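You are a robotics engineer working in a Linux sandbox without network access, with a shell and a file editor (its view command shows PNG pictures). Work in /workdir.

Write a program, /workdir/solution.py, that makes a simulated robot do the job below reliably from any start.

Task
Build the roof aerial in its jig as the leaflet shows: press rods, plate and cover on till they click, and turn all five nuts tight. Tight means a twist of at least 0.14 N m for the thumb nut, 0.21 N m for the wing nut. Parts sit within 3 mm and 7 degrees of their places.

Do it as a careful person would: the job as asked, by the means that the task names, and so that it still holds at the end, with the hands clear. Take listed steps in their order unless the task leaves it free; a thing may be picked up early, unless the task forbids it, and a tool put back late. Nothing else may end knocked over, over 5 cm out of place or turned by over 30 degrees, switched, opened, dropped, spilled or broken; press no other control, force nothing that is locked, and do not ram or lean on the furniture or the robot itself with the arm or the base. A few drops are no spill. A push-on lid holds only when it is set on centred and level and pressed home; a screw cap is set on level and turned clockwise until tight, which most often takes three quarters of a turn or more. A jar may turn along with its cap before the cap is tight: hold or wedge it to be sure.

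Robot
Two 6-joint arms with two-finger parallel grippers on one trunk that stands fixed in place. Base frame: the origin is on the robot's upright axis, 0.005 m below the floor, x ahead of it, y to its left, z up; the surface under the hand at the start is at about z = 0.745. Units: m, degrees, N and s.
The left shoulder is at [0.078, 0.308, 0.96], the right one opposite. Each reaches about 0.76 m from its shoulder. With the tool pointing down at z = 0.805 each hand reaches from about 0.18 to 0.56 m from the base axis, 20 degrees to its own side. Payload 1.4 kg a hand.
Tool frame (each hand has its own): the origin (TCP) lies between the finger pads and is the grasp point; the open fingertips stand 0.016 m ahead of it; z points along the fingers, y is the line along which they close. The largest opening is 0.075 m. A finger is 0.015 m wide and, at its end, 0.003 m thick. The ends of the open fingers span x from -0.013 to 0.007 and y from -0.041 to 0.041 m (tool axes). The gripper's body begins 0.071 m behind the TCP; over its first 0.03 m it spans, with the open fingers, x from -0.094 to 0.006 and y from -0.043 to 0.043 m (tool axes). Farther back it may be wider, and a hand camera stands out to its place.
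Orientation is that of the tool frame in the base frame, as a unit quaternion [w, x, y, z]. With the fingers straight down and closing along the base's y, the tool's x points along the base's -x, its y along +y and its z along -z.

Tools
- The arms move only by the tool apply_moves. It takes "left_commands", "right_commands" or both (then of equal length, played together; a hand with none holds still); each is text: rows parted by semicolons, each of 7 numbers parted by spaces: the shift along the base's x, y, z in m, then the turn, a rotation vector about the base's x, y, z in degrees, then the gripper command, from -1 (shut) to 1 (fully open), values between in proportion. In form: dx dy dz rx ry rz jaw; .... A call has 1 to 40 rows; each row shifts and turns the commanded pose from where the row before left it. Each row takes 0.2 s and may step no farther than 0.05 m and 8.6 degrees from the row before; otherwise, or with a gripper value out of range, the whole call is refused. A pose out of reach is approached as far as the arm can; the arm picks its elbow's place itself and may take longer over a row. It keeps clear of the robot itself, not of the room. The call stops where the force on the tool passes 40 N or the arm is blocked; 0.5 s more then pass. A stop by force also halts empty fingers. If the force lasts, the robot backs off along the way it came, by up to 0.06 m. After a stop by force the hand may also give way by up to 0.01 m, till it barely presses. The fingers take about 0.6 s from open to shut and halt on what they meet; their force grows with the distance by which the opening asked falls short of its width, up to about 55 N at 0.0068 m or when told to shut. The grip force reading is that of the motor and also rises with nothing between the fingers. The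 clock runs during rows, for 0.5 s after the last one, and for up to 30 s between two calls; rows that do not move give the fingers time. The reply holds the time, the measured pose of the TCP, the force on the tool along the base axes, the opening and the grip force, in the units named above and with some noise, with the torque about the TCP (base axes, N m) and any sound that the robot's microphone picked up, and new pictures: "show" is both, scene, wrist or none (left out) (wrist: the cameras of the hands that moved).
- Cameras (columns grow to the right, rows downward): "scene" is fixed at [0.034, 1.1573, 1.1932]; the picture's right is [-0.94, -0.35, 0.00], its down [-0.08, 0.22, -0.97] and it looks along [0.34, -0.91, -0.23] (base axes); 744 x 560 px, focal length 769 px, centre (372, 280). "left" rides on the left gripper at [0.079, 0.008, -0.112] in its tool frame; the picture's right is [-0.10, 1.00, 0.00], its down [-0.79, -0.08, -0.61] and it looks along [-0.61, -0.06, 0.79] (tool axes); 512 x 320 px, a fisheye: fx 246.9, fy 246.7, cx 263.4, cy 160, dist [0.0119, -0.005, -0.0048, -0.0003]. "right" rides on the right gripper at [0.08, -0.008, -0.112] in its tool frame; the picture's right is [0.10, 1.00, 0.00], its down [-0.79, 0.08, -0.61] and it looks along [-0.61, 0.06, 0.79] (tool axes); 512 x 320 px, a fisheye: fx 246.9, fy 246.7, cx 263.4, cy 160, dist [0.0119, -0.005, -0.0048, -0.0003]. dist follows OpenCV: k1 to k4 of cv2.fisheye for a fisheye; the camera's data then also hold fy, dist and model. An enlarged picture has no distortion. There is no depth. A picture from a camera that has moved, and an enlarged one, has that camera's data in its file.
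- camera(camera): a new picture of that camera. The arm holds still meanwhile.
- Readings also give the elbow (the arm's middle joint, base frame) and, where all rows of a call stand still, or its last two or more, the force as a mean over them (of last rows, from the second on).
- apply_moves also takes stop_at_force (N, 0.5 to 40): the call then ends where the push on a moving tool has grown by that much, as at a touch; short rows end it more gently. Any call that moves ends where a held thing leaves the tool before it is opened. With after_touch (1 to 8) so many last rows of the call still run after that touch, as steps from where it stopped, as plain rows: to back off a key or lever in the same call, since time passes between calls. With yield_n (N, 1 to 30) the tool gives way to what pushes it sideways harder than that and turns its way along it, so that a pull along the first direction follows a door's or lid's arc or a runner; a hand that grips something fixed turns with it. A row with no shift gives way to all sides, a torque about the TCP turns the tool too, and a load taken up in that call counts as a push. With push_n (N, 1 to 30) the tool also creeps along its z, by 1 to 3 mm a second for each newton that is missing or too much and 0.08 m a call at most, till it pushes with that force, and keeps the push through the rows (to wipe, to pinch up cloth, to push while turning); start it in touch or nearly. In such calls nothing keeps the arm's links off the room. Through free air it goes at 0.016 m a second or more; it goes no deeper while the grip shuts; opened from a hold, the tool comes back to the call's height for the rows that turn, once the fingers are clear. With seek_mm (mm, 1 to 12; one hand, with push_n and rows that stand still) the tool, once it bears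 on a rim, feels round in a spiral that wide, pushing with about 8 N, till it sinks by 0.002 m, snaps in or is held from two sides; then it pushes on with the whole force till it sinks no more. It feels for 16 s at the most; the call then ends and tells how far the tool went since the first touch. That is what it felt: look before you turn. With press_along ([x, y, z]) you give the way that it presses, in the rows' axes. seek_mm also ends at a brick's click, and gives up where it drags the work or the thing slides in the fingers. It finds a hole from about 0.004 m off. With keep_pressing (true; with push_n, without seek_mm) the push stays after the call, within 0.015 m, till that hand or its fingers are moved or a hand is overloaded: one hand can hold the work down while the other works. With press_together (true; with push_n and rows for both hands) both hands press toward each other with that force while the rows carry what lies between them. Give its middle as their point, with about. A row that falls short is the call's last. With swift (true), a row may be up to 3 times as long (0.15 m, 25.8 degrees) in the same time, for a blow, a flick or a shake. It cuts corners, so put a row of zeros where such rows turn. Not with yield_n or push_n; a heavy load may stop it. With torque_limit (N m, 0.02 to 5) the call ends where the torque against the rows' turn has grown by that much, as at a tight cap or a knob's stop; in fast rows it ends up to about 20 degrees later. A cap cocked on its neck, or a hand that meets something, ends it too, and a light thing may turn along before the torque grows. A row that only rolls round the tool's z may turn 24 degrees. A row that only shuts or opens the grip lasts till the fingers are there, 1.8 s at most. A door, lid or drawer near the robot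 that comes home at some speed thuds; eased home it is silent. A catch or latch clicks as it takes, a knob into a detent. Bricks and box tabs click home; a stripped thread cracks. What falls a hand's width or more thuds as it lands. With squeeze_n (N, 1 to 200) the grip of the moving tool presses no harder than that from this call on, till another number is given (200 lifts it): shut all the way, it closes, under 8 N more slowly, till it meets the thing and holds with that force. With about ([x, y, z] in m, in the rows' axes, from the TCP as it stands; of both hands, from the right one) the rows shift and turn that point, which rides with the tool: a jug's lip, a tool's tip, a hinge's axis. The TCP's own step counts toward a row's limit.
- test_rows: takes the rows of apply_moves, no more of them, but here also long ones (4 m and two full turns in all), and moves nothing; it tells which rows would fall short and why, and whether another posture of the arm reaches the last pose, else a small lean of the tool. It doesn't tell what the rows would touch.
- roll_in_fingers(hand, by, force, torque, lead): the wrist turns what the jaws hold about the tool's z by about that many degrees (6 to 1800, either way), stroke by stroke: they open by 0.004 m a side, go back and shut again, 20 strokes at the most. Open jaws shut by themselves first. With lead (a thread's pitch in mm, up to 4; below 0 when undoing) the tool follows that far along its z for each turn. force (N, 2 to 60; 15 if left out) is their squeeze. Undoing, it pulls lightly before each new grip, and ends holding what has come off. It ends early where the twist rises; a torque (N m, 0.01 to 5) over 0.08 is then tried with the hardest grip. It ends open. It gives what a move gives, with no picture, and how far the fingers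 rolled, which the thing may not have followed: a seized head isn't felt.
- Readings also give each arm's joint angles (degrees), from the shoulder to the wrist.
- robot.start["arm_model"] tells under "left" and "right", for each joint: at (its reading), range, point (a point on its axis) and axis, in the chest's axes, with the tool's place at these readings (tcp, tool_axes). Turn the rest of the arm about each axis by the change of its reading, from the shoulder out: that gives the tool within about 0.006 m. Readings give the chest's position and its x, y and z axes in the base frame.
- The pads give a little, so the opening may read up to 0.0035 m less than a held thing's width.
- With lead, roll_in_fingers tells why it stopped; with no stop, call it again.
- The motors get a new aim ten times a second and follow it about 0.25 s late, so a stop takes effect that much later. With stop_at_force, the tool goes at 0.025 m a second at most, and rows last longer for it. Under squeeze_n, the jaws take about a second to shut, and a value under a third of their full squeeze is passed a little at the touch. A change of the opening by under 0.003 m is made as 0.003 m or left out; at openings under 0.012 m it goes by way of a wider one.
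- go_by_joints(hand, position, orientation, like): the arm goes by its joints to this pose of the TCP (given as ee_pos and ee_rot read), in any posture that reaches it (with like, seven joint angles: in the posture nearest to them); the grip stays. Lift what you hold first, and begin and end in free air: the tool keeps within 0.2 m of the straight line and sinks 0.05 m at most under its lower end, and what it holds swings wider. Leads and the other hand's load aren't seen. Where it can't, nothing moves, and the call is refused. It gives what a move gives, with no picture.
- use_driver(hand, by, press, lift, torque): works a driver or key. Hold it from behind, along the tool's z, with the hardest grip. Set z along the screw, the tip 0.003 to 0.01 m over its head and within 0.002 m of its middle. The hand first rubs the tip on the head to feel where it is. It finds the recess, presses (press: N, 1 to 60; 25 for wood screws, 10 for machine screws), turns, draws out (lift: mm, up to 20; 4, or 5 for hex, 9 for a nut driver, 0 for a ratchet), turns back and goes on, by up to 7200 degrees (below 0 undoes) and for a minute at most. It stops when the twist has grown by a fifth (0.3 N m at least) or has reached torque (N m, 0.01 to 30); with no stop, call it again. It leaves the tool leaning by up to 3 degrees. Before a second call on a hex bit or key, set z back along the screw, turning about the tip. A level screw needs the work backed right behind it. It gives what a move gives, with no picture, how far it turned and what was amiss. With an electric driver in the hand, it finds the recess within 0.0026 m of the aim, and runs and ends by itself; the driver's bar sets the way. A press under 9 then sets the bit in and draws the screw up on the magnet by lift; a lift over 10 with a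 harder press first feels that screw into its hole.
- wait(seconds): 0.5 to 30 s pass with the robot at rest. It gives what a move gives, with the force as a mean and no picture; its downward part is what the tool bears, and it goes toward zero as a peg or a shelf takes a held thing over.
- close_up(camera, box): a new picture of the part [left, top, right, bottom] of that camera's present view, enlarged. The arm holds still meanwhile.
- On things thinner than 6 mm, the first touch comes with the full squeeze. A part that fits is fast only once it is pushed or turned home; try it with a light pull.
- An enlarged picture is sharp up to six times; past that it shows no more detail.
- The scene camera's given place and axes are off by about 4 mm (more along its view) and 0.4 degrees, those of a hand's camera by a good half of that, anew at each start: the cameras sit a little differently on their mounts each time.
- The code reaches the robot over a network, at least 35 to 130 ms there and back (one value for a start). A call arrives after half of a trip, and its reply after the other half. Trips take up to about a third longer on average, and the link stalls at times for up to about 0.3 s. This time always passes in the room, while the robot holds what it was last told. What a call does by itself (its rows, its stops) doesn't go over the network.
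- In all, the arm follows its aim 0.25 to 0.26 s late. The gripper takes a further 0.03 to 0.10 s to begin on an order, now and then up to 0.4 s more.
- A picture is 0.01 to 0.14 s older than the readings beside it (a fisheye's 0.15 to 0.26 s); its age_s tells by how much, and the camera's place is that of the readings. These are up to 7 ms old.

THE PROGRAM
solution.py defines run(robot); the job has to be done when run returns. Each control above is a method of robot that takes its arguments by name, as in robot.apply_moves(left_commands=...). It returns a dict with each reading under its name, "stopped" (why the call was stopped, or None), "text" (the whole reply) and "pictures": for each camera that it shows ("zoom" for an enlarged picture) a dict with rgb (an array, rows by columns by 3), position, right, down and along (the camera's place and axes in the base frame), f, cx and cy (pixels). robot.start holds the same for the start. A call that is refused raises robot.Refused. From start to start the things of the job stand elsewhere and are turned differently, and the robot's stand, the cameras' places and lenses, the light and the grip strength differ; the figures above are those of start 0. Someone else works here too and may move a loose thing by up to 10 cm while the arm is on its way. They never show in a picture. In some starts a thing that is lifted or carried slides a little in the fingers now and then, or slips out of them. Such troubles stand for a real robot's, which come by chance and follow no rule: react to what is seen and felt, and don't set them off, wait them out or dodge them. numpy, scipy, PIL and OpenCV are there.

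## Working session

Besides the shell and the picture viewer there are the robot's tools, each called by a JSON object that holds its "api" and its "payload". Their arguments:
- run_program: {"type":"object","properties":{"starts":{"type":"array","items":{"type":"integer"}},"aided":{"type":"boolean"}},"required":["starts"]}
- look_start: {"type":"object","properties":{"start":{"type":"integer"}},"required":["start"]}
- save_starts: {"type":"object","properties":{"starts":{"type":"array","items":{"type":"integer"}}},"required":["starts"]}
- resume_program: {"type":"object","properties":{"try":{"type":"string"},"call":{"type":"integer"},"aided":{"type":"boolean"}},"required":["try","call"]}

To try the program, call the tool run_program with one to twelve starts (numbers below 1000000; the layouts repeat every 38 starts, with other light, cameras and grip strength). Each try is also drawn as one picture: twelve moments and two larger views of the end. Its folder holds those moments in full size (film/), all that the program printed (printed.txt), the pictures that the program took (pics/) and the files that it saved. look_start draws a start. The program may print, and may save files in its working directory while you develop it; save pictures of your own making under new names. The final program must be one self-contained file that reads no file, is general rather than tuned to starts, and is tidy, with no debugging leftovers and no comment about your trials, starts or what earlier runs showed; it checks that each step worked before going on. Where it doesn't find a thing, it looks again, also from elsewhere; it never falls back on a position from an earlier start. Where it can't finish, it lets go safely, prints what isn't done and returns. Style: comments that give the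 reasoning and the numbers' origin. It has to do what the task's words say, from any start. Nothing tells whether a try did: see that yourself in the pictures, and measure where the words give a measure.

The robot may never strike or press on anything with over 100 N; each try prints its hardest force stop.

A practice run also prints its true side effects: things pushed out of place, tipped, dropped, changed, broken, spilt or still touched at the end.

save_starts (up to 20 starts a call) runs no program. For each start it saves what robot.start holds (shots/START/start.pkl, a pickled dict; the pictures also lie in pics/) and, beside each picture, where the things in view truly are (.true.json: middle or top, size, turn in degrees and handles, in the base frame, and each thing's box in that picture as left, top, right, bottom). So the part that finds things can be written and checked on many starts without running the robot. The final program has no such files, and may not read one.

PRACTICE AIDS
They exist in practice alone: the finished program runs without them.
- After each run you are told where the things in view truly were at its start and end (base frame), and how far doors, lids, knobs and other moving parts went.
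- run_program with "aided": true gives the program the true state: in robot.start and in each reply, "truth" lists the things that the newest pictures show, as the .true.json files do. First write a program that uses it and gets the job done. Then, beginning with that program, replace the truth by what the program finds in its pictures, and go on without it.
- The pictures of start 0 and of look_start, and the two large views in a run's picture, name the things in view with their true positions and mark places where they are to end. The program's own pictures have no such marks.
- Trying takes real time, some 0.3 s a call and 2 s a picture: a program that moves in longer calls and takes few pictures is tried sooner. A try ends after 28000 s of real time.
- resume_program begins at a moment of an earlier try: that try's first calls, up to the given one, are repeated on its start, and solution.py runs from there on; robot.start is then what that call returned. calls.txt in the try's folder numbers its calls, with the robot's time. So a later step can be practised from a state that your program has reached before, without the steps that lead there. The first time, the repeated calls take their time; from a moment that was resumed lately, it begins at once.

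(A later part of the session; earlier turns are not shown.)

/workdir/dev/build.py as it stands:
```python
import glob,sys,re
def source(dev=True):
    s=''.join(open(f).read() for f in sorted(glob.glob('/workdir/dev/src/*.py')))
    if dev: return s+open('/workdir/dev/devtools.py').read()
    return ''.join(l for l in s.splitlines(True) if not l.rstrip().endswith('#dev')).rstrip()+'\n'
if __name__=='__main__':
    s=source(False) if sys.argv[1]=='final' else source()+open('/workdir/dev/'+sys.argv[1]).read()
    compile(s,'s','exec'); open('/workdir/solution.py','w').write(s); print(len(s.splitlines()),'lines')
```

```bash
cd /workdir/dev; cat src/80_handle.py src/55_kinds.py
```

```text
# ----------------------------------------------------------------------------
# Taking parts up and letting them go
# ----------------------------------------------------------------------------

class Handler(Surveyor):
    def lose(self, thing, why):
        if thing.holder:
            self.let_go(thing)
        thing.known, self.lost = False, thing
        raise Mishap(why)

    def find_again(self, arm, thing):
        """Measures a loose part from close by, without trusting how it was turned."""
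        middle = thing.middle()
        picture = self.close_up(arm, at(thing.pose(), thing.shape.corners))
        if self.measure(arm, picture, thing, CONVINCING):
            return
        for anyhow in (False, True):
            for fit in self.recognise(arm, picture, thing.kind, middle, 10, thing, anyhow):
                DEV.blob(middle, 0, None, [fit], fit)  #dev
                if fit.score > CONVINCING - 0.07:
                    return self.adopt(arm, thing, fit)
        self.lose(thing, "it has moved")

    def pick(self, thing, move):
        arm, grip = move.arm, move.grip
        planner = Planner(self, thing)
        back = shift(0, 0, -STANDOFF)
        P = thing.pose()
        opening, _ = planner.opening(arm, P, grip)
        # If the aerial hides the part from over the grip, it is measured against the jig from elsewhere.
        hidden = (self.screened(arm, P @ grip.T @ back, thing.middle(), thing) > 0.3 and thing.kind.is_round
                  and self.aim_camera(thing.middle(), 210, [arm], thing))
        for _ in range(3):
            before = P @ grip.T
            if hidden:
                self.sight_jig(arm, thing.middle(), 80)
            else:
                arm.opening = opening
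                self.travel(arm, before @ back)
            self.find_again(arm, thing)
            P = thing.kind.nearest(thing.pose(), P)
            thing.place.reset(thing.place.estimate() @ (inv(thing.pose()) @ P), about(0, 0))
            change = as_six(inv(before) @ P @ grip.T)
            if (norm(change[3:]) > 20 or norm(change[:3]) > 25
                    or self.clearance(P @ grip.T, opening, planner.cloud, -99) < -1.5):
                raise Mishap("it lies otherwise than it seemed")
            if hidden or norm(change[:2]) < 6:
                break
        if hidden:
            arm.opening = opening
            self.travel(arm, P @ grip.T @ back)
            self.sight_jig(arm, thing.middle(), 80)
            P = thing.pose()
        T = P @ grip.T
        arm.glide(T @ shift(0, 0, -14))
        arm.settle(T @ shift(0, 0, -14), (arm.opening - grip.width) / 2 - 1.5, 3)
        arm.glide(T, pace=7)
        arm.settle(T, 1.3, 1.0, tries=3)
        arm.jaws(0)
        DEV.say("   gap", arm.gap, grip.width, arm.reply[arm.side + "_grasp_force"])  #dev
        if not arm.grips(grip):
            arm.jaws(grip.width + 10)
            arm.glide(T @ back)
            thing.place.loosen(thing.level_spread(STRAY))
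            raise Mishap("the fingers missed it")
        # Closing, the fingers draw the part to their middle and square it up.
        hold = inv(arm.pose()) @ P
        hold[1, 3] -= at(hold @ grip.T, Z * 10)[1]
        thing.holder, arm.held = arm, thing
        if thing.kind.propped:
            self.rests = np.r_[self.rests, at(P, thing.shape.cloud[::5])]
        thing.place.reset(hold, covariance([1, 0.5, 1, 1.5, 2, 1.5], inv(hold) @ shift(0, 0, 10)))
        self.lift(arm, planner.cloud)
        self.measure_hold(thing)

    def lift(self, arm, cloud):
        """Draws the hand and what it holds away, by the way that leaves them the most room."""
        T = arm.pose(arm.goal)
        cloud = cloud[norm(cloud - T[:3, 3], axis=1) < 230]

        def room(offset):
            moved = shift(*offset) @ T
            room = self.clearance(moved, arm.gap if arm.held else arm.opening, cloud, -99)
            if arm.held:
                points = at(inv(moved @ arm.held.place.value), cloud)
                points = points[norm(points - arm.held.shape.middle, axis=1) < arm.held.shape.radius + 6]
                room = min(room, arm.held.shape.distance(points).min(initial=99))
            return min(room, 9)

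        sidesteps = [3 * Z + far * level(a) for far in (8, 18) for a in range(0, 360, 45) if arm.held]
        best = -np.inf
        for first, away in itertools.product([3 * Z, -3 * T[:3, 2]] + sidesteps, (Z, unit(Z - T[:3, 2]), -T[:3, 2])):
            path = [first / 2] + [first + away * far for far in np.linspace(0, STANDOFF, 7)]
            merit = -sum(np.exp(-room(offset) / 3) for offset in path)
            if merit > best + 0.2:
                best, way = merit, [shift(*offset) @ T for offset in (first, path[-1])]
            if best > -0.9:
                break
        DEV.say("   lift", [(W - T)[:3, 3] for W in way], best)  #dev
        if norm(way[0] - T) > 4:
            # In one go, the soft arm would cut the corner.
            arm.glide(way.pop(0))
        arm.glide(*way)

    def let_go(self, thing, side=5):
        arm = thing.holder
        thing.place.reset(arm.tool() @ thing.place.estimate(), about(0.5, 1))
        thing.holder = arm.held = None
        arm.jaws(arm.gap + 1.5 + 2 * side)

    def set_down(self, thing, target):
        """Puts the held part on the mat; if it leans a little, it rocks upright."""
        arm, kind = thing.holder, thing.kind

        def tool(height):
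            return shift(0, 0, height) @ target @ inv(thing.place.value)

        self.travel(arm, tool(25))
        sure = self.measure_hold(thing)
        arm.glide(tool(6))
        if sure:
            arm.glide(tool(0), touching=True)
            arm.settle(tool(0), 4, 0.8, tries=2)
        DEV.rel("down", thing, target)  #dev
        self.let_go(thing)
        up = min((rest[2, :3] for rest in kind.rests), key=lambda up: angle(up, target[2, :3]))
        rocked = turn(unit(np.cross(up, target[2, :3])) * angle(up, target[2, :3]))
        thing.place.reset(kind.grounded(target @ rocked), about(0, 0))
        thing.place.loosen(thing.level_spread(STRAY))
        arm.glide(arm.pose(arm.goal) @ shift(0, 0, -12), shift(0, 0, 12) @ arm.pose(arm.goal) @ shift(0, 0, -STANDOFF))
        self.find_again(arm, thing)


# ----------------------------------------------------------------------------
# The kinds of part: how each can lie, and how it can be gripped
# ----------------------------------------------------------------------------

# The parts' colours, as their chroma less the mat's.
RED, YELLOW, BLUE, GREY = (-1.25, -0.05), (-0.5, -0.7), (-0.12, 0.45), None


def has_colour(tint, colour):
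    return (unit(tint) @ unit(np.array(colour)) > 0.9) & (norm(tint, axis=-1) > 0.55 * norm(colour))


Grip = namedtuple("Grip", "T width cost fits")


def pinches(centre, across, depths, width, rolls=(0,), pitches=range(-180, 180, 10), cost=0.0, fits=35,
            sideways=(0,)):
    """Grips that close along across, the fingertips some depth beyond centre.

    They are pitched about the closing line, rolled out of it and shifted sideways. Those
    within fits degrees of upright may also put the part in its place.
    """
    centre, across = np.array(centre, float), unit(np.array(across, float))
    side = unit(np.cross(Z, across)) if abs(across[2]) < 0.999 else Y
    for s, depth, roll, pitch, x in itertools.product(SIDES, depths, rolls, pitches, sideways):
        T = shift(*centre) @ rotation_of([s * side, s * across, np.cross(side, across)])
        T = T @ turn(Y * pitch) @ turn(X * roll) @ shift(x, 0, depth - FINGERTIP)
        awkward = cost + abs(roll) / 30 + 0.3 * depths.index(depth)
        yield Grip(T, width, awkward, angle(T[:3, 2], -Z) < fits)


def by_corner(grip):
    """The grip shifted so that a leaning blade bears near its lowest corner."""
    return grip._replace(T=grip.T @ shift(np.clip(15 * grip.T[2, 0], -5, 3.5)))


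class Kind:
    """rests are the turns from upright in which it can lie; order is its symmetry about z.

    It may also be found in the turns of perches, but isn't put down in them.
    Set down with one of the leans, either way, it still comes to stand.
    """

    def __init__(self, name, shape, colour, order, grips, rests=(), perches=(), leans=(), propped=False,
                 twists=()):
        self.name, self.shape, self.colour, self.order, self.propped = name, shape, colour, order, propped
        self.is_rod, self.is_round = name.endswith("rod"), name.endswith(("nut", "washer"))
        self.rests = [self.grounded(turn(r)) for r in [0 * Z, *rests]]
        # Those that look different, each with its symmetry about the vertical.
        distinct = {rest[2, 2].round(2): rest for rest in self.rests + [self.grounded(turn(r)) for r in perches]}
        self.postures = [(rest, order if abs(rest[2, 2]) > 0.99 else 1) for rest in distinct.values()]
        self.leanings = [self.grounded(turn(lean * s)) for lean in leans for s in SIDES]
        if propped and shape.boxes[:, 1, 2].max() < 20:
            # On their blocks these can be gripped below their undersides; they then fall the last bit.
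            self.leanings.append(shift(0, 0, 6))
        self.grips = [g for g in map(self.closed, itertools.chain(*grips)) if g]
        self.twists = list(itertools.chain(*twists))

    def grounded(self, T):
        return shift(0, 0, -at(T, self.shape.corners)[:, 2].min()) @ T

    def closed(self, grip):
        """The grip centred on what lies between the blades, unless more than was meant does."""
        points = at(inv(grip.T), self.shape.cloud)
        outside = np.where(abs(points[:, 1]) < grip.width / 2 + 16, FINGER.distance(points * [1, 0, 1] + Y), np.inf)
        between = points[outside < 0, 1]
        if len(between) and abs(np.ptp(between) - grip.width) < 3.5 and PALM.distance(points).min() > 5:
            # On their way in, the blades may land on what stands out right beside them.
            grazing = np.ptp(points[outside < 2.2, 1]) > np.ptp(between) + 4
            return Grip(grip.T @ shift(0, (between.min() + between.max()) / 2, 0), np.ptp(between),
                        grip.cost + grazing, grip.fits)

    def holding(self, T):
        """The grip that the fingers get by closing at T, if friction keeps the part in it."""
        points = at(inv(T), np.r_[self.shape.cloud, self.shape.corners])
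        outside = FINGER.solids[0].planes
        outside = outside[abs(outside[:, 1]) < 0.01]
        outside = (points @ outside[:, :3].T + outside[:, 3]).max(1)
        # It has to come to the same if the blades are off by a millimetre or two.
        sure, maybe = points[outside < -2], points[outside < 1]
        if len(sure) < 2 or not 6 < np.ptp(sure[:, 1]) < WIDEST - 12 or np.ptp(maybe[:, 1]) > np.ptp(sure[:, 1]) + 1.2:
            return None
        low, high = sure[:, 1].min(), sure[:, 1].max()
        one, other = sure[sure[:, 1] < low + 0.5, ::2], sure[sure[:, 1] > high - 0.5, ::2]
        skew = norm(one[:, None] - other, axis=2).min() / (high - low)
        T = T @ shift(0, (low + high) / 2, 0)
        # The pads' friction is about 0.4; half of it is counted on.
        if skew < 0.2 and PALM.distance(at(inv(T), self.shape.cloud)).min() > 5:
            return Grip(T, high - low, 1.5 + 10 * skew + norm(at(T, Z * 10) - self.shape.middle) / 30, False)

    def nearest(self, T, other):
        """Of the poses that look the same as T, the one turned most like another."""
        yaw = bearing((inv(T) @ other)[:3, 0])
        return T @ turn(Z * (yaw - wrap(yaw, 360 / self.order)))


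def level(degrees):
    return np.array([np.cos(degrees * RAD), np.sin(degrees * RAD), 0])


def rod_kind(name, half, colour):
    grips = [pinches((0, 0, 20), X, (5.5, 4), 16),
             pinches((0, 0, 6), Y, (3.5, 1.5), 27.6, cost=0.2, fits=0)]
    for y, a in itertools.product((-26, 26, 17 - half, half - 17), range(0, 360, 10)):
        grips.append(pinches((0, y, 19.5), level(a)[[0, 2, 1]], (4.5,), 8, cost=abs(y) / 100, fits=0,
                             pitches=np.arange(-45, 46, 15) + 180 * (a >= 180)))
    return Kind(name, rod_shape(half), colour, 2, grips, [Y * 90, Y * -90, Y * 180], leans=[Y * 12])


def make_kinds():
    rolls = (0, -8, 8, -16, 16, -24, 24)
    pitches = (-40, -30, -20, -15, -10, -5, 0, 5, 15, 30)
    kinds = [
        rod_kind("short rod", 60, RED), rod_kind("medium rod", 68, YELLOW), rod_kind("long rod", 76, BLUE),
        Kind("plate", plate_shape(), GREY, 2, [pinches((0, 0, 17), X, (4, 2), 50)]),
        Kind("dipole", dipole_shape(), GREY, 1,
             [pinches((x, y * s, 6.5), X, (6,), width) for s in SIDES for x, y, width in ((23, 24, 7), (0, 56, 53.5))],
             propped=True),
        Kind("balun", balun_shape(), GREY, 2,
             [pinches((0, 0, 9), X, (3.2,), 16), pinches((0, 0, 9), Y, (3.2, 2), 11.4)], propped=True),
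        Kind("thumb nut", thumb_nut_shape(), YELLOW, 360,
             [pinches((0, 0, 11.5), level(a), (3,), 22.4) for a in range(0, 180, 30)],
             twists=[map(by_corner, pinches((0, 0, 12), X, (0,), 22.4, pitches=pitches))]),
        Kind("cover", cover_shape(), GREY, 2, [pinches((0, 0, 20), X, (8,), 50, rolls[:5])]),
        Kind("reflector", reflector_shape(), GREY, 1,
             [pinches((-22.3, 0, 95), X, (10,), 12), pinches((4, 0, 13.4), Y, (4,), 27.8)], propped=True),
        Kind("washer", washer_shape(), GREY, 360,
             [pinches((0, 0, 2), level(a), (3, 1.2), 23.2) for a in range(0, 180, 30)], propped=True),
        Kind("wing nut", wing_nut_shape(), GREY, 2,
             [pinches((0, 0, 14), X, (4, 2), 32.6), pinches((0, 0, 6), Y, (3.5,), 13.4),
              pinches((0, 0, 11), X, (3,), 32.6, cost=0.8, fits=0, sideways=(-3.5, 2.5)),
              *(pinches((0, 6.7 * s, 4.6), Z, (4,), 9.3, pitches=np.arange(-20, 21, 10) + a, cost=0.2)
                for s in SIDES for a in (-90, 90))],
             [X * 88, X * -88], [X * 118], [X * 25, X * 35],
             twists=[pinches((0, 0, 14), X, (3,), 32.6, pitches=pitches),
                     pinches((0, 0, 7), Y, (3,), 13.4, pitches=pitches, cost=0.3)]),
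        Kind("saddle", saddle_shape(), GREY, 2,
             [pinches((x, 0, 8), Y, (5, 2), 24, rolls) for x in (-16, 16)]),
        Kind("strap", strap_shape(), YELLOW, 2,
             [pinches((x, 0, z), Y, (7, 5), 24, rolls) for x, z in ((0, 12), (-18, 2), (18, 2))],
             propped=True),
    ]
    return {kind.name: kind for kind in kinds}
```

```bash
cd /workdir/dev; cat src/60_sight.py src/30_view.py
```

```text
# ----------------------------------------------------------------------------
# Fitting a shape's edges to a picture
# ----------------------------------------------------------------------------

class Fit:
    """A shape's pose T in a camera's axes, moved till its edges meet the picture's.

    spread is the covariance of the first guess. in_sight tells which points (camera
    axes) nothing hides. score is the share of the visible edges that were found.
    """

    def __init__(self, picture, shape, T, spread, in_sight):
        self.picture, self.shape, self.in_sight = picture, shape, in_sight
        self.guess, self.T, self.spread = T, T, spread
        self.stiffness = np.linalg.inv(spread)
        self.score = self.length = 0.0

    def edges(self, border=3, rough=False):
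        points, tangents, weights = self.shape.outline(inv(self.T)[:3, 3])
        keep = np.flatnonzero(self.picture.shows(at(self.T, points), border))
        if not rough:
            keep = keep[self.in_sight(at(self.T, points[keep]))]
        self.length, self.share = weights[keep].sum(), weights[keep].sum() / weights.sum()
        return points[keep], tangents[keep], weights[keep]

    def strain(self):
        away = as_six(inv(self.guess) @ self.T)
        return away @ self.stiffness @ away

    def shifted(self, count=1, rough=False):
        """Copies slid to where the edges match best within the spread, the best first."""
        points, tangents, weights = self.edges(-20, rough)
        if self.length < 8:
            return []
        uv, normals, _ = self.picture.trace(self.T, points, tangents)
        middle = np.average(points, 0, weights)
        _, ways, slopes = self.picture.trace(self.T, np.array([middle] * 2), self.T[:2, :3])
        slope = np.linalg.solve(ways, slopes)
        scatter = slope @ self.spread @ slope.T
        far = min(3 * np.sqrt(np.linalg.eigvalsh(scatter)[1]) + 4, 200)
        size = np.sqrt(np.var(uv, 0).sum())
        step = 2 if size < 30 and far < 70 else 4 if size < 90 or far < 50 else 8
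        reach = int(far / step) + 1
        scores = self.picture.shift_scores(uv, normals, weights / (self.length + 5), step, reach)
        moves = (np.indices(scores.shape)[::-1].transpose(1, 2, 0) - reach) * step
        scores = scores - 0.005 * ((moves @ np.linalg.inv(scatter + 4 * np.eye(2))) * moves).sum(2)
        peaks = np.argwhere(scores >= cv2.dilate(scores, np.ones((5, 5))))
        copies = []
        for peak in sorted(map(tuple, peaks), key=lambda p: -scores[p])[:count]:
            other = copy.copy(self)
            other.T = self.T @ nudge(self.spread @ slope.T @ np.linalg.solve(scatter, moves[peak]))
            other.score, other.blur = scores[peak], step
            copies.append(other)
        return copies

    def refine(self):
        blur = 1.5 * self.blur
        while True:
            points, tangents, weights = self.edges()
            if self.length < 8:
                self.score = 0.0
                return self
            uv, normals, slopes = self.picture.trace(self.T, points, tangents)
            offsets, clear = self.picture.edges_near(uv, normals, int(3 * blur + 2))
            away, step = as_six(inv(self.guess) @ self.T), np.zeros(6)
            for _ in range(6):
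                # Each sample is drawn to the edges near it, the more the clearer and nearer.
                misses = offsets - (slopes @ step)[:, None]
                pull = clear * np.exp(-0.5 * (misses / blur) ** 2)
                total = pull.sum(1) + 1e-9
                found = weights * total / (total + 0.15)
                # Errors along an edge go together, so 10 mm of it count as one reading.
                trust = found / blur ** 2 / 10
                self.information = slopes.T @ (slopes * trust[:, None])
                self.pull = slopes.T @ (trust * (pull * misses).sum(1) / total)
                step += np.linalg.solve(self.information + self.stiffness,
                                        self.pull - self.stiffness @ (away + step))
            self.T = self.T @ nudge(step)
            self.score = found.sum() / (self.length + 5)
            if blur < 1.3:
                return self
            blur = max(blur * 0.6, 1.2)

    def best(self):
        """The best fit from several starts, also turned about the least known axis."""
        variances, axes = np.linalg.eigh(self.spread[3:, 3:])
        sigma = np.sqrt(variances[2])
        way = self.spread[:, 3:] @ axes[:, 2] / variances[2]
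        # A step of turn moves the shape's rim by about ten pixels.
        radius = min(self.shape.radius * self.picture.f[0] / norm(self.T[:3, 3]), 300)
        step = 10 / radius / RAD
        count = min(round(2.5 * sigma / step), 30)
        starts = []
        for k in range(-count, count + 1):
            self.T = self.guess @ nudge(way * k * step)
            starts += self.shifted(2)
        starts.sort(key=lambda fit: 0.004 * fit.strain() - fit.score)
        fits = [fit.refine() for fit in starts[:3]]
        return max(fits, key=lambda fit: fit.score - 0.004 * fit.strain(), default=self)

    def reading(self):
        """The pose by the picture alone, and its covariance."""
        noise = np.linalg.inv(self.information + np.diag(about(50, 50) ** -2.0))
        T = self.T @ nudge((noise @ self.pull).clip(-3, 3))
        # The models are true to 0.1 mm or so, which tells most on a small thing's distance.
        eye = inv(self.T)[:3, 3] - self.shape.middle
        depth = eye * 0.1 / min(self.shape.radius, 60)
        noise += covariance(about(0.1, 0.15 / min(self.shape.radius, 60) / RAD))
        noise[:3, :3] += np.outer(depth, depth)
        return T, noise



# ----------------------------------------------------------------------------
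# Pictures
# ----------------------------------------------------------------------------

class Lens:
    """Between points in a camera's axes and pixels (their centres at whole numbers)."""

    def __init__(self, picture):
        self.f = np.array([picture["f"], picture.get("fy", picture["f"])])
        self.centre = np.array([picture["cx"], picture["cy"]]) - 0.5
        self.size = np.array(picture["rgb"].shape[1::-1])
        self.fisheye = np.r_[picture["dist"][::-1], 1] if picture.get("model") == "fisheye" else None

    def pixels(self, points):
        if self.fisheye is None:
            return points[..., :2] / points[..., 2:].clip(1e-3) * self.f + self.centre
        theta = np.arctan2(norm(points[..., :2], axis=-1, keepdims=True), points[..., 2:])
        return unit(points[..., :2]) * theta * np.polyval(self.fisheye, theta ** 2) * self.f + self.centre

    def rays(self, pixels):
        flat = (pixels - self.centre) / self.f
        if self.fisheye is None:
            return unit(np.concatenate([flat, np.ones_like(flat[..., :1])], -1))
        theta = bent = norm(flat, axis=-1, keepdims=True)
        for _ in range(4):
            theta = bent / np.polyval(self.fisheye, theta ** 2)
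        return np.concatenate([unit(flat) * np.sin(theta), np.cos(theta)], -1)

    def shows(self, points, border=3):
        uv = self.pixels(points)
        # The fisheye's picture ends in a black rim about 60 degrees off its axis.
        ahead = unit(points)[..., 2] > np.cos(57 * RAD)
        return ahead & (uv > border).all(-1) & (uv < self.size - 1 - border).all(-1)


def sample(image, uv):
    """The image's values at pixel positions (a two-dimensional array of them)."""
    return cv2.remap(image, uv.astype(np.float32), None, cv2.INTER_LINEAR,
                     borderMode=cv2.BORDER_REPLICATE)


class Picture(Lens):
    """A picture with its colour gradients."""

    DIRECTIONS = 12

    def __init__(self, picture):
        super().__init__(picture)
        self.rgb = np.asarray(picture["rgb"], np.float32)
        # On a log scale an edge is as strong in the shade as in the light.
        self.log = np.log(self.rgb + 25)
        self.dx, self.dy, self.grain = self.gradients(cv2.GaussianBlur(self.log, (0, 0), 0.9))
        self.edge_maps = {}
        # Green over red and blue over green, as logs: a colour cast only shifts them.
        self.chroma = np.diff(np.log(cv2.GaussianBlur(self.rgb, (0, 0), 1) + 6))

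    @staticmethod
    def gradients(image):
        dx = cv2.Scharr(image, -1, 1, 0, scale=1 / 32)
        dy = cv2.Scharr(image, -1, 0, 1, scale=1 / 32)
        return dx, dy, max(float(np.median(norm(dx[::3, ::3], axis=2))), 0.004)

    @staticmethod
    def edginess(across, along, grain):
        """From 0 to 1: how clearly squared gradients show an edge of one direction."""
        return across / (across + (5 * grain) ** 2) * (across / (across + along + 1e-12)) ** 3

    def edges_near(self, uv, normals, reach):
        """The clearest edges across each sample: their offsets (px) and clearness."""
        steps = np.arange(-reach, reach + 1)
        tangents = normals[:, ::-1] * [-1, 1]
        line = uv[:, None] + steps[:, None] * normals[:, None]
        dx, dy = (sum(sample(g, line + k * tangents[:, None]) for k in (-1.5, 0, 1.5)) / 3
                  for g in (self.dx, self.dy))
        nx, ny = normals.T[:, :, None, None]
        across, along = ((dx * nx + dy * ny) ** 2).sum(2), ((dy * nx - dx * ny) ** 2).sum(2)
        size = np.sqrt(across)
        before, here, after = size[:, :-2], size[:, 1:-1], size[:, 2:]
        clear = self.edginess(across, along, self.grain)[:, 1:-1] * ((here >= before) & (here > after))
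        offsets = steps[1:-1] + (0.5 * (after - before) / (2 * here - before - after).clip(1e-9)).clip(-1, 1)
        best = np.argsort(-clear, 1)[:, :6]
        return np.take_along_axis(offsets, best, 1), np.take_along_axis(clear, best, 1)

    def edge_map(self, step):
        """Per direction, how near an edge each block of step x step pixels is."""
        if step not in self.edge_maps:
            fine = max(1, step // 2)
            small = cv2.resize(self.log, None, fx=1 / fine, fy=1 / fine, interpolation=cv2.INTER_AREA)
            dx, dy, grain = self.gradients(cv2.GaussianBlur(small, (0, 0), 0.7))
            xx, xy, yy = (dx * dx).sum(2), (dx * dy).sum(2), (dy * dy).sum(2)
            maps = []
            for a in np.arange(self.DIRECTIONS) * np.pi / self.DIRECTIONS:
                c, s = float(np.cos(a)), float(np.sin(a))
                across = c * c * xx + 2 * c * s * xy + s * s * yy
                m = cv2.dilate(self.edginess(across, xx + yy - across, 1.5 * grain), np.ones((3, 3)))
                m = cv2.resize(m, None, fx=fine / step, fy=fine / step, interpolation=cv2.INTER_AREA)
                # Taking off part of the local mean keeps clutter from matching everything.
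                maps.append(m - 0.5 * cv2.blur(m, (11, 11)))
            self.edge_maps[step] = np.array(maps)
        return self.edge_maps[step]

    def shift_scores(self, uv, normals, weights, step, reach):
        """How well the samples meet edges when shifted by up to reach blocks."""
        maps = np.pad(self.edge_map(step), ((0, 0), (2 * reach + 2,) * 2, (2 * reach + 2,) * 2))
        windows = np.lib.stride_tricks.sliding_window_view(maps, (2 * reach + 1,) * 2, (1, 2))
        direction = np.round(np.arctan2(normals[:, 1], normals[:, 0]) / np.pi * self.DIRECTIONS)
        cell = (np.floor((uv + 0.5) / step) + reach + 2).astype(int)
        cell = cell.clip(0, np.array(windows.shape[2:0:-1]) - 1)
        picked = windows[direction.astype(int) % self.DIRECTIONS, cell[:, 1], cell[:, 0]]
        return np.tensordot(weights.astype(np.float32), picked, 1)

    def trace(self, T, points, tangents):
        """Edge samples of a shape at pose T (camera axes), as the picture shows them.

        Returns their pixels, their normals, and by how many pixels each moves along
        its normal when the shape is nudged in its own axes.
        """
        seen = at(T, points)
        uv = self.pixels(seen)
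        slope = np.stack([self.pixels(seen + 0.01 * axis) - uv for axis in T[:3, :3].T], 1) * 100
        normals = unit(np.einsum("nk,nkp->np", tangents, slope))[:, ::-1] * [-1, 1]
        by_shift = np.einsum("np,nkp->nk", normals, slope)
        return uv, normals, np.c_[by_shift, np.cross(points, by_shift) * RAD]
```

```bash
cd /workdir/dev; cat src/65_bench.py; cat off.py; sed -n 1,60p src/25_parts.py
```

```text
# ----------------------------------------------------------------------------
# The bench: what is where, measuring it, and moving about without touching it
# ----------------------------------------------------------------------------

# The leaflet on its stand behind the jig, the window sill above it, and the wall.
BACKDROP = Shape([Solid([(x, y, z) for x, z in ((192, 0), (316, 265), (400, 0)) for y in (-198, 228)]),
                  box((330, 400), 600, (235, 290)), box((400, 450), 600, (0, 600))], spacing=50)
# The robot's platform and shoulders, in its base frame.
TRUNK = Shape([box((-200, 160), 440, (780, 860))]
              + [tube((60, 300 * s, 860), (60, 300 * s, 1020), 62) for s in SIDES], spacing=50)

# How a loose thing may differ from its last known pose, and a held one from its last hold.
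STRAY = [3, 3, 0.2, 0.3, 0.3, 4]
SLIP = [2, 0.7, 2, 2, 5, 2]
# True fits find two thirds or more of their edges; a wrong shape finds little over half.
CONVINCING = 0.62


class Thing:
    def __init__(self, kind, belief):
        self.kind, self.shape = kind, kind.shape
        self.place = Unknown(belief, np.eye(4), about(0, 0))  # in its holder's axes, or the world's
        self.holder = None
        self.known = self.handy = self.threaded = self.fitted = False
        self.presses = 0  # since it was last set on

    def pose(self):
        return self.holder.pose() @ self.place.value if self.holder else self.place.value

    def middle(self):
        return at(self.pose(), self.shape.middle)

    def level_spread(self, spread):
        """A covariance for its pose, from deviations along and about the world's axes."""
        return covariance(spread, inv(self.pose()) @ shift(*self.middle()))


class Bench:
    def __init__(self, robot):
        self.robot = robot
        self.belief = Belief(12 + len(STEPS))
        # The jig in the base frame: somewhere on the table ahead, within the arms' reach.
        self.stand = Unknown(self.belief, shift(430, 0, 750), [90, 110, 12, 0.1, 0.1, 12])
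        self.heard = []
        self.arms = [Arm(robot, side, self.belief, self.stand, self.heard) for side in ("left", "right")]
        self.fisheye = Lens(robot.start["pictures"]["left"])
        self.kinds = make_kinds()
        self.jig = Thing(Kind("jig", jig_shape(), None, 1, []), self.belief)
        self.jig.known = self.jig.fitted = True
        self.parts = [Thing(self.kinds[step.kind], self.belief) for step in STEPS]
        self.rests = np.empty((0, 3))  # the blocks on which thin parts lay
        self.surveyed = False
        self.lost = None  # a part that has just gone missing
        self.unseen = 0  # pictures in a row in which the aerial wasn't found

    def standing(self, but=None):
        return [t for t in [self.jig, *self.parts] if t.known and not t.holder and t is not but]

    def cloud(self, but=None):
        return np.concatenate([at(t.pose(), t.shape.cloud) for t in self.standing(but)])

    # --- measuring

    def seen_by(self, arm, thing):
        """The thing's pose in the axes of the arm's camera."""
        camera = arm.mount.estimate() if thing.holder else arm.camera()
        return camera.inverse() @ thing.place.estimate()

    def sight_test(self, arm, but=None, margin=0.3):
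        """A function that tells which points, in the camera's axes, nothing hides."""
        camera = arm.pose() @ arm.mount.value
        others = [t for t in self.standing() + [arm.held] if t and t is not but]
        others = [(t.shape, inv(t.pose()) @ camera) for t in others]

        def in_sight(points):
            clear = ~arm.hides(points, 2.2 + margin / 2)
            rays = unit(points)
            for shape, T in others:
                near = norm(np.cross(rays, at(inv(T), shape.middle)), axis=1) < shape.radius + 2 * margin
                near = np.flatnonzero(near & clear)
                if len(near):
                    clear[near] = ~shape.hides(at(T, points[near] - rays[near]), T[:3, 3], margin)
            return clear

        return in_sight

    def screened(self, arm, T, point, but=None):
        """The share of a nut's breadth round a point that other things hide, with the tool at T."""
        points = np.array([at(T, arm.mount.value[:3, 3])] + [point + 13 * level(a) for a in range(0, 360, 30)])
        others = [(t.shape, at(inv(t.pose()), points)) for t in self.standing(but)]
        return np.any([shape.hides(p[1:], p[0]) for shape, p in others], 0).mean()

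    def close_up(self, arm, points, margin=8):
        """A picture that takes in these points of the world and a margin (mm) round them."""
        points = at(inv(arm.pose() @ arm.mount.value), points)
        uv = self.fisheye.pixels(points)
        size = np.ptp(uv, axis=0).max() + 2 * margin * self.fisheye.f[0] / norm(points, axis=1).mean()
        # A frame of 86 pixels is enlarged six times, past which it shows no more.
        half = np.clip(size, 86, 230) // 2
        middle = np.clip((uv.min(0) + uv.max(0)) // 2, half, self.fisheye.size - half)
        return arm.snap([*(middle - half), *(middle + half)])

    def measure(self, arm, picture, thing, least=0.4):
        """Fits a thing to a picture and takes the result in; tells whether it was there."""
        def predict():
            return self.seen_by(arm, thing)

        if thing.holder:
            doubt = covariance(SLIP, inv(thing.place.value) @ shift(0, 0, 10))
        else:
            doubt = thing.level_spread(about(0.7, 0.1 if thing is self.jig else 0.7) if thing.fitted else STRAY)
        guess, in_sight = predict(), self.sight_test(arm, thing)
        spread = self.belief.spread(guess) + doubt
        fit = Fit(picture, thing.shape, guess.T, spread, in_sight).best()
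        if thing.fitted and fit.score < CONVINCING and fit.length > 80:
            # The arm may be farther from its readings than was thought.
            wider = Fit(picture, thing.shape, guess.T, spread + covariance(about(4, 0)), in_sight).best()
            fit = wider if wider.score > max(CONVINCING, fit.score + 0.08) else fit
        if fit.score >= least:
            T, noise = fit.reading()
            if thing is self.jig:
                # So slim a thing doesn't show how it is rolled about its length.
                noise = noise + covariance([0, 0, 0, 0, 5, 0], shift(0, 0, BOOM_TOP))
            surprise = self.belief.surprise(guess, T, noise)  #dev
            for share in (0.01, 0.1, 1):
                if self.belief.surprise(guess, T, noise) > 4.5:
                    if thing.fitted:
                        arm.slack.loosen(covariance(about(5, 1)) * share)
                    if thing is not self.jig:
                        thing.place.loosen(doubt * share)
            self.belief.update(predict, T, noise)
        DEV.fit(self, arm, thing, fit, guess, locals().get("surprise"))  #dev
        return fit.score >= least

    def look(self, arm, thing, margin=8):
        picture = self.close_up(arm, at(thing.pose(), thing.shape.corners), margin)
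        return self.measure(arm, picture, thing)

    def measure_hold(self, thing):
        """Measures how a part sits in the fingers; tells whether that worked."""
        if self.look(thing.holder, thing):
            return True
        thing.place.loosen(9 * covariance(SLIP, inv(thing.place.value)))
        return self.look(thing.holder, thing, 20)

    # --- keeping clear

    def reach_cost(self, arm, T):
        """For tool poses: near 0 in the middle of the joints' ranges, infinite at their ends."""
        q = arm.rough_angles(T)
        # The elbow keeps well bent: near straight, a millimetre moves it by degrees.
        room = np.minimum(q - LOWEST, HIGHEST - q) - [5, 5, 17, 2.5, 2.5, 2.5]
        strain = (STRETCHED - q[..., 2]).clip(0) / 45
        return np.where(room.min(-1) > 0, 0.4 * np.exp(-abs(room) / 8).sum(-1) + strain ** 2, np.inf)

    def clearance(self, T, gap, cloud, floor=0.0):
        """How far the hand at pose T keeps from the points and the floor.

        Its pose is known to a degree or two, so less counts the farther from the fingertips.
        """
        tip = Z * FINGERTIP
        hand = hand_points(gap)
        room = (at(T, hand)[:, 2] - floor - 0.03 * (FINGERTIP - hand[:, 2])).min()
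        points = at(inv(T), cloud)
        points = points[(abs(points - [0, 0, -90]) < [130, 80, 130]).all(1)]
        for shape, p in ((FINGER, np.c_[points[:, 0], abs(points[:, 1]) - gap / 2, points[:, 2]]),
                         (PALM, points[points[:, 2] < -35])):
            if len(p):
                room = min(room, (shape.distance(p) - 0.03 * abs(p - tip)[:, 2]).min())
        return room

    def elbow_room(self, arm, T, cloud, q=None):
        """How far the wrist keeps from everything, and the hand from the backdrop and the robot itself."""
        hand = at(T, hand_points(arm.gap))
        poses = [arm.stand() @ link for link in links(arm.rough_angles(T) if q is None else q)]
        motor = at(poses[3], [[-45, 0, 74]])
        upper = at(inv(poses[1]), hand)
        upper[:, 2] -= upper[:, 2].clip(0, 264)
        return min(BACKDROP.distance(hand).min() - 4, BACKDROP.distance(motor).min() - 55, motor[0, 2] - 50,
                   norm(cloud[cloud[:, 2] > motor[0, 2] - 70] - motor, axis=1).min(initial=999) - 50,
                   TRUNK.distance(at(self.stand.value, hand)).min() - 16, norm(upper, axis=1).min() - 55)

    def travel(self, arm, T):
        """Takes the tool to a pose over everything that stands between."""
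        for other in self.arms:
            if other is not arm:
                self.park(other)
        self.swing(arm, arm.angles(T).clip(LOWEST, HIGHEST))

    def park(self, arm):
        if abs(arm.goal - arm.aside).max() > 5:
            self.swing(arm, arm.aside)
        # Whatever stops the other arm also resets this one's commanded pose.
        arm.adrift = True

    def swing(self, arm, end):
        opening = arm.opening
        for _ in range(3):
            arm.regain()
            start = arm.goal
            way, margin = Pathfinder(self, arm, end).way()
            DEV.say("swing", arm.side, len(way), margin)  #dev
            # Where it is tight, the hand goes slowly, and its fingers open only on arrival.
            tight = margin < WIDE_BERTH and not arm.held and abs(opening - arm.gap) > 3
            if tight:
                arm.jaws(min(opening, arm.gap))
            if arm.swing(*way, speed=np.sqrt(margin / WIDE_BERTH)) and not arm.is_caught():
                if arm.opening != opening:
                    arm.jaws(opening)
                return
            # Something is in the way, perhaps because the load has shifted in the fingers.
            DEV.say("  !! caught", arm.q - arm.goal)  #dev
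            back = [start, *way][-2] - arm.q
            arm.swing(arm.q + back * min(1, 40 / (abs(back) @ SWEEP)), speed=0.3)
            if arm.held:
                self.measure_hold(arm.held)
        raise Mishap("the arm is stopped on its way")


@functools.lru_cache(64)
def hand_points(gap):
    finger = FINGER.corners + Y * gap / 2
    return np.concatenate([finger, finger * [1, -1, 1], PALM.corners])

import os
os.environ['OPENBLAS_NUM_THREADS']='1'
import build,glob,json
open('/tmp/dev_%d.py'%os.getpid(),'w').write(build.source())
exec(compile(build.source(),'/tmp/dev_%d.py'%os.getpid(),'exec'))
from types import SimpleNamespace as NS
_k=[]
_mk=make_kinds
def make_kinds():
    if not _k: _k.append(_mk())
    return _k[0]
def offline(s,cls=None):
    st=pickle.load(open(f'/workdir/shots/{s}/start.pkl','rb'))
    tr=list({(t['name'],tuple(t['centre'])):t for f in glob.glob(f'/workdir/shots/{s}/pics/*.true.json') for t in json.load(open(f))['things']}.values())
    b=(cls or Bench)(NS(start=st)); J=truth_jig(tr); b.stand.value=J
    for k,T in truth_poses(b.kinds,tr,J):
        t=next(t for t in b.parts if t.kind is k and not t.known); t.known=True; t.place.value=k.grounded(T) if abs(at(T,k.shape.corners)[:,2].min())<1.5 else T
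    return b
def loaded(f):
    f=glob.glob('/workdir/runs/'+f)[0]; b=Job(NS(start=pickle.load(open('/workdir/shots/0/start.pkl','rb')))); DEV.load(b,f); return b
# ----------------------------------------------------------------------------
# The kit. Sizes are measured from close pictures of the parts. A part's origin
# is the middle of its underside. The world's axes are the jig's: x across the
# boom and away from the robot, y along it to the left, z up from the mat.
# ----------------------------------------------------------------------------

SIDES = (-1, 1)
BOOM_TOP = 46
ROD_HOLES = [279.6 - 38 * k for k in range(7)]
PLATE_HOLE = -4.1
SHORT_STUD = -142.1
LONG_STUDS = (-194.1, -262.1)
MAT = np.array([175, 468])  # the mat reaches at least this far from the jig's middle
TEAL = np.array([0.48, 0.04])  # its chroma in white light
OFF_MAT = 0.25  # half the way from that to grey

# The leaflet's steps. seat is the part's place, entry how far above that it first
# meets a stud, a rail or the boom, and finish what makes it fast.
Step = namedtuple("Step", "kind seat entry finish")


def step(kind, x, y, height, yaw, entry, finish=None):
    return Step(kind, shift(x, y, BOOM_TOP + height) @ turn(Z * yaw), entry, finish)


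STEPS = [
    *(step(size + " rod", 0, y, -12, 90, 12, "press")
      for size, y in zip(["short"] * 2 + ["medium"] * 3 + ["long"] * 2, ROD_HOLES)),
    step("plate", 0, PLATE_HOLE, -12, 90, 12, "press"),
    step("dipole", 0, PLATE_HOLE - 23.5, 5, -90, 17),
    step("balun", 0, PLATE_HOLE, 8, 90, 14),
    *(step("thumb nut", x, PLATE_HOLE, 11, 0, 11, "screw") for x in (21, -21)),
    step("cover", 0, PLATE_HOLE, 5, 90, 5.4, "press"),
    step("reflector", 0, SHORT_STUD + 22.2, -11.5, -90, 19),
    step("washer", 0, SHORT_STUD, 4, 0, 15),
    step("wing nut", 0, SHORT_STUD, 8, 0, 11, "screw"),
    step("saddle", 0, np.mean(LONG_STUDS), 0, 90, 28),
    step("strap", 0, np.mean(LONG_STUDS), 14, 90, 14),
    *(step("wing nut", 0, y, 17, 0, 11, "screw") for y in LONG_STUDS),
]


def stud(x, y, bottom, top, radius):
    return [tube((x, y, bottom), (x, y, top - 1), radius, weight=0.5),
            tube((x, y, top - 1), (x, y, top), radius, radius - 0.8, weight=0.7)]


def jig_shape():
    top = BOOM_TOP
    solids = [box(9, (-277.7, 288.6), (top - 1, top)), box(9, (-277.7, 288.6), (28, top - 1), weight=0.15),
              box(9, (-57.2, -43.2), (top, top + 5), bevel=0.5),
              *stud(0, SHORT_STUD, top, top + 19, 3)]
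    for y in LONG_STUDS:
        solids += stud(0, y, top, top + 28, 3)
    for cap in ((-281.7, -277.7), (288.6, 292.6)):
        solids.append(box(9, cap, (28, top + 0.3), bevel=0.5))
    # The boom has half a millimetre of play in the wooden stops and cradles.
    for stop in ((-293, -282), (293.3, 304.3)):
        solids.append(box(16, stop, (0, 40), bevel=0.3, weight=0.3))
    for y in (222.4, -142.2):
```

```bash
cd /workdir/dev; cat devtools.py; cat r7.py; cat build.py; cat ed.py; cat s.sh w.sh
```

```text
# appended to development builds only
import os,sys,time,pickle
np.set_printoptions(suppress=True,linewidth=200,precision=1)
class DEV:
    out=sys.stdout; log=[]; meas=[]; n=0; calls=0; t=0; t0=time.time(); draw=True; fast=False; limit=1e99; dir='.'
    @staticmethod
    def say(*a): print('[%d %.0fs w%.0f]'%(DEV.calls,DEV.t,time.time()-DEV.t0),*[round(float(x),2) if isinstance(x,(float,np.floating)) else x for x in a],file=DEV.out,flush=True)
    @staticmethod
    def show(fit,tag):
        DEV.n+=1
        if not DEV.draw: return
        im=np.ascontiguousarray(fit.picture.rgb[...,::-1]).astype(np.uint8)
        for T,c in((fit.guess,(0,160,255)),(fit.T,(255,0,255))):
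            f=copy.copy(fit); f.T=T
            for u in np.round(fit.picture.pixels(at(T,f.edges()[0]))).astype(int)[::2 if c[0]==0 else 1]: im[u[1]:u[1]+2,u[0]:u[0]+2]=c
        cv2.imwrite(DEV.dir+'/f%04d_%03d_%s.jpg'%(DEV.calls,DEV.n,tag.replace(' ','')),im)
    @staticmethod
    def fit(bench,arm,thing,fit,guess,surprise):
        DEV.show(fit,thing.kind.name)
        if fit.score>0.4 and not thing.holder: DEV.meas.append(dict(call=DEV.calls,side=arm.side,thing=-1 if thing is bench.jig else bench.parts.index(thing),motors=arm.motors,play=arm.play,ja=getattr(arm,'reply')[arm.side+'_joint angles'],score=fit.score,read=fit.reading(),aim=arm.aim,held=bool(arm.held)))
        W=thing.pose(); c=shift(*(thing.shape.middle if thing is not bench.jig else (0,arm.pose()[1,3],46))); d=as_six(inv(guess.T@c)@fit.T@c)
        DEV.say('  fit',DEV.n,arm.side[0],thing.kind.name,'held' if thing.holder else '','sc',fit.score,'len',round(fit.length),'d',W[:3,:3]@d[:3],W[:3,:3]@d[3:],'sur',surprise)
    @staticmethod
    def plan(p,cost,m):
        if not m: return DEV.say('plan',p.thing.kind.name,'NONE',as_six(p.thing.pose()))
        P=p.thing.pose()
        DEV.say('plan',p.thing.kind.name,cost,m.arm.side,'final' if m.final else 'via',P[:3,3],'->',m.target[:3,3],'up %.0f %.0f'%(angle(P[:3,2],Z),angle(m.target[:3,2],Z)),'w',m.grip.width,'tip',at(m.grip.T,Z*16),'lean %.0f %.0f'%(angle((P@m.grip.T)[:3,2],-Z),angle((m.target@m.grip.T)[:3,2],-Z)))
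    @staticmethod
    def blob(middle,radius,kind,fits,fit):
        if fit: DEV.show(fit,'B%02d'%(fit.score*100)+fit.kind.name)
        DEV.say(' blob',DEV.n,middle[:2].round(),round(radius),kind and kind.name,[(f.kind.name,round(float(f.score),2),round(f.length),*(f.note if f is fit else())) for f in sorted(filter(None,fits),key=lambda f:-f.score)[:3]])
    @staticmethod
    def masks(rgb,masks,clear):
        if not DEV.draw or os.path.exists('m%04d.jpg'%DEV.calls): return
        o=np.zeros(rgb.shape,np.uint8)+60
        for (k,m),c in list(zip(masks,[(0,0,255),(0,255,255),(255,0,0),(255,255,255)]))[::-1]: o[m]=c
        o[~clear]//=4; cv2.imwrite('m%04d.jpg'%DEV.calls,np.vstack([rgb[...,::-1].astype(np.uint8),o]))
    @staticmethod
    def check(b):
        tr=list(truth_poses(b.kinds,b.robot.seen.values(),b.stand.value)) if b.robot.seen else []
        for t in b.parts:
            DEV.say('part',t.kind.name,t.known and (t.middle(),'z0 %.1f tilt %.0f yaw %.0f'%(at(t.pose(),t.shape.corners)[:,2].min(),angle(t.pose()[:3,2],Z),bearing(t.pose()[:3,1]))))
    @staticmethod
    def save(b,tag):
        S=dict(L=vars(b.fisheye),P=b.belief.P,U=[u.value for u in b.belief.unknowns],rests=b.rests,
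            A=[{k:v for k,v in vars(a).items() if isinstance(v,(np.ndarray,float,int,bool))} for a in b.arms],
            T=[({k:v for k,v in vars(t).items() if k not in('kind','shape','place','holder')},t.holder and t.holder.side) for t in b.parts],
            B={k:v for k,v in vars(b).items() if isinstance(v,(np.ndarray,float,int,bool))},done=[b.parts.index(t) for t in getattr(b,'done',[])])
        pickle.dump((DEV.log,DEV.meas),open('log.pkl','wb'))
        pickle.dump(S,open('state_%s_%d.pkl'%(tag,DEV.calls),'wb'))
    @staticmethod
    def load(b,f):
        S=pickle.load(open(f,'rb')); b.belief.P[:]=S['P']; vars(b.fisheye).update(S.get('L',{})); vars(b).update(S['B']); b.done=[b.parts[k] for k in S['done']]
        for u,v in zip(b.belief.unknowns,S['U']): u.value=v
        for a,d in zip(b.arms,S['A']): vars(a).update(d)
        for t,(d,h) in zip(b.parts,S['T']):
            vars(t).update(d)
            if h: t.holder=b.arms[h=='right']; t.holder.held=t
        DEV.calls=int(f[:-4].split('_')[-1])
class Spy:
    def __init__(s,r): s.r=r; s.start=r.start; s.Refused=r.Refused; s.log=[]; s.seen={}; s.truth=r.start.get('truth',[]); s.fix()
    def fix(s):
        if 'scene' not in s.start.get('pictures',{}):
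            f='/workdir/shots/%s/start.pkl'%os.getcwd().split('start')[-1]
            old=pickle.load(open(f if os.path.exists(f) else '/workdir/shots/0/start.pkl','rb'))
            s.start={**old,**s.start,'pictures':old['pictures']}
    def __getattr__(s,n):
        def f(**k):
            if time.time()>DEV.limit or os.path.exists('/workdir/STOP'): raise RuntimeError('time limit')
            r=getattr(s.r,n)(**k); DEV.calls+=1; DEV.t=r.get('time_s',DEV.t); s.truth=r.get('truth',s.truth)
            odd=[l for l in r['text'].split('\n') if not re.match(r'(left|right)(_| joints)|chest|time_s|stops so far',l)] if n not in('camera','close_up') else []
            odd=[l for l in odd if not l.startswith('stops so far')]
            if odd: DEV.say('  !!',n,odd)
            return r
        return f
def truth_jig(truth):
    g=lambda n:[t for t in truth if t['name']==n][0]
    bal,dip=g('balun board'),g('dipole loop'); d=np.subtract(bal['centre'],dip['centre'])
    J=turn(Z*(bearing(d)-bearing([136,582.6]))); J[:3,3]=np.multiply(dip['centre'],1000)-at(J,[0,-342.6,0]); J[2,3]=bal['foot_top_z'][0]*1000-10
    return J
NAMES={'short director rod':'short rod','medium director rod':'medium rod','long director rod':'long rod','terminal plate':'plate','terminal cover':'cover','dipole loop':'dipole','balun board':'balun','thumb nut':'thumb nut','reflector grid':'reflector','nylon washer':'washer','mast saddle':'saddle','mast strap':'strap','wing nut':'wing nut'}
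def truth_poses(kinds,truth,J):
    for t in truth:
        if t['name'] in NAMES:
            k=kinds[NAMES[t['name']]]
            yield k,inv(J)@shift(*np.multiply(t['centre'],1000))@turn(Z*t['yaw'])@turn(Y*t['tilt'])@shift(*-k.shape.middle)
def _rel(s,t,seat,a=None):
    a=a or t.holder; r=as_six(inv(shift(*seat[:3,3]))@t.pose()@inv(seat)@shift(*seat[:3,3]))
    DEV.say('    ',s,r,*(('F',a.reply[a.side+'_wrist_force'],'M',a.reply[a.side+'_ft_torque'],'gap',a.gap) if a else ()))
DEV.rel=_rel
def run(robot):
    DEV.out=open('out.txt','w')
    import traceback,glob
    b=Job(Spy(robot))
    C=eval(open('/workdir/dev/conf').read())
    DEV.fast=C.get('fast',False)
    try:
        if robot.start['time_s']>1:
            DEV.load(b,glob.glob('/workdir/runs/'+C['state'])[0])
            for a in b.arms: a.read(robot.start)
        else:
            b.find_jig(); b.search(); b.surveyed=True; DEV.check(b); DEV.save(b,'s')
        for k in range(sum(t.fitted for t in b.parts),C.get('last',20)):
            DEV.say('STEP',k,STEPS[k].kind); DEV.limit=time.time()+C.get('limit',1500)
            b.take_step(STEPS[k:])
            DEV.save(b,'k%d'%k)
        b.leave()
        DEV.say('FINISHED')
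    except Exception: DEV.say(traceback.format_exc()); DEV.save(b,'x')
import glob,sys,re
def source(dev=True):
    s=''.join(open(f).read() for f in sorted(glob.glob('/workdir/dev/src/*.py')))
    if dev: return s+open('/workdir/dev/devtools.py').read()
    return ''.join(l for l in s.splitlines(True) if not l.rstrip().endswith('#dev')).rstrip()+'\n'
if __name__=='__main__':
    s=source(False) if sys.argv[1]=='final' else source()+open('/workdir/dev/'+sys.argv[1]).read()
    compile(s,'s','exec'); open('/workdir/solution.py','w').write(s); print(len(s.splitlines()),'lines')
def sub(f,a,b,n=1):
    import glob
    f=(glob.glob('/workdir/dev/src/'+f+'*') or ['/workdir/dev/'+f])[0]
    s=open(f).read(); assert s.count(a)==n,(f,a,s.count(a)); open(f,'w').write(s.replace(a,b))
def between(f,a,b,new):
    import glob
    f=(glob.glob('/workdir/dev/src/'+f+'*') or ['/workdir/dev/'+f])[0]
    s=open(f).read(); assert s.count(a)==1,(f,a,s.count(a)); i=s.index(a); j=s.index(b,i+1) if b else len(s); open(f,'w').write(s[:i]+new+s[j:])
#!/bin/bash
# s.sh RUN...: summary
for r in "$@"; do for d in /workdir/runs/$r*; do f=$d/out.txt; echo "== $(basename $d) done $(grep -c DONE $f) sinks $(grep -c ' seen ' $f) picks $(grep -c '   gap ' $f) unknown $(grep -c 'part .* False' $f) tight-swings $(grep 'swing' $f | grep -vc ' 22$')"
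grep "MISHAP\|!!\|FINISHED\|Error\|GiveUp\|Refused" $f | grep -v "heard: snap'\]\|torque grew" | sed 's/  */ /g' | cut -c1-170; grep DONE $f | tr -d '[]' | awk '$(NF-2)>1.6 || $(NF)>2' ; done; done
#!/bin/bash
# w.sh RUN FROM TO [exclude]: log between calls
awk -v a=$2 -v b=$3 '{n=substr($1,2)+0} /^\[/ && n>=a && n<=b' /workdir/runs/$1/out.txt | grep -v "${4:-zzzz}" | sed 's/ M \[[^]]*\]//; s/  */ /g; s/ [0-9]*s w[0-9]*\]/]/' | cut -c1-190
```

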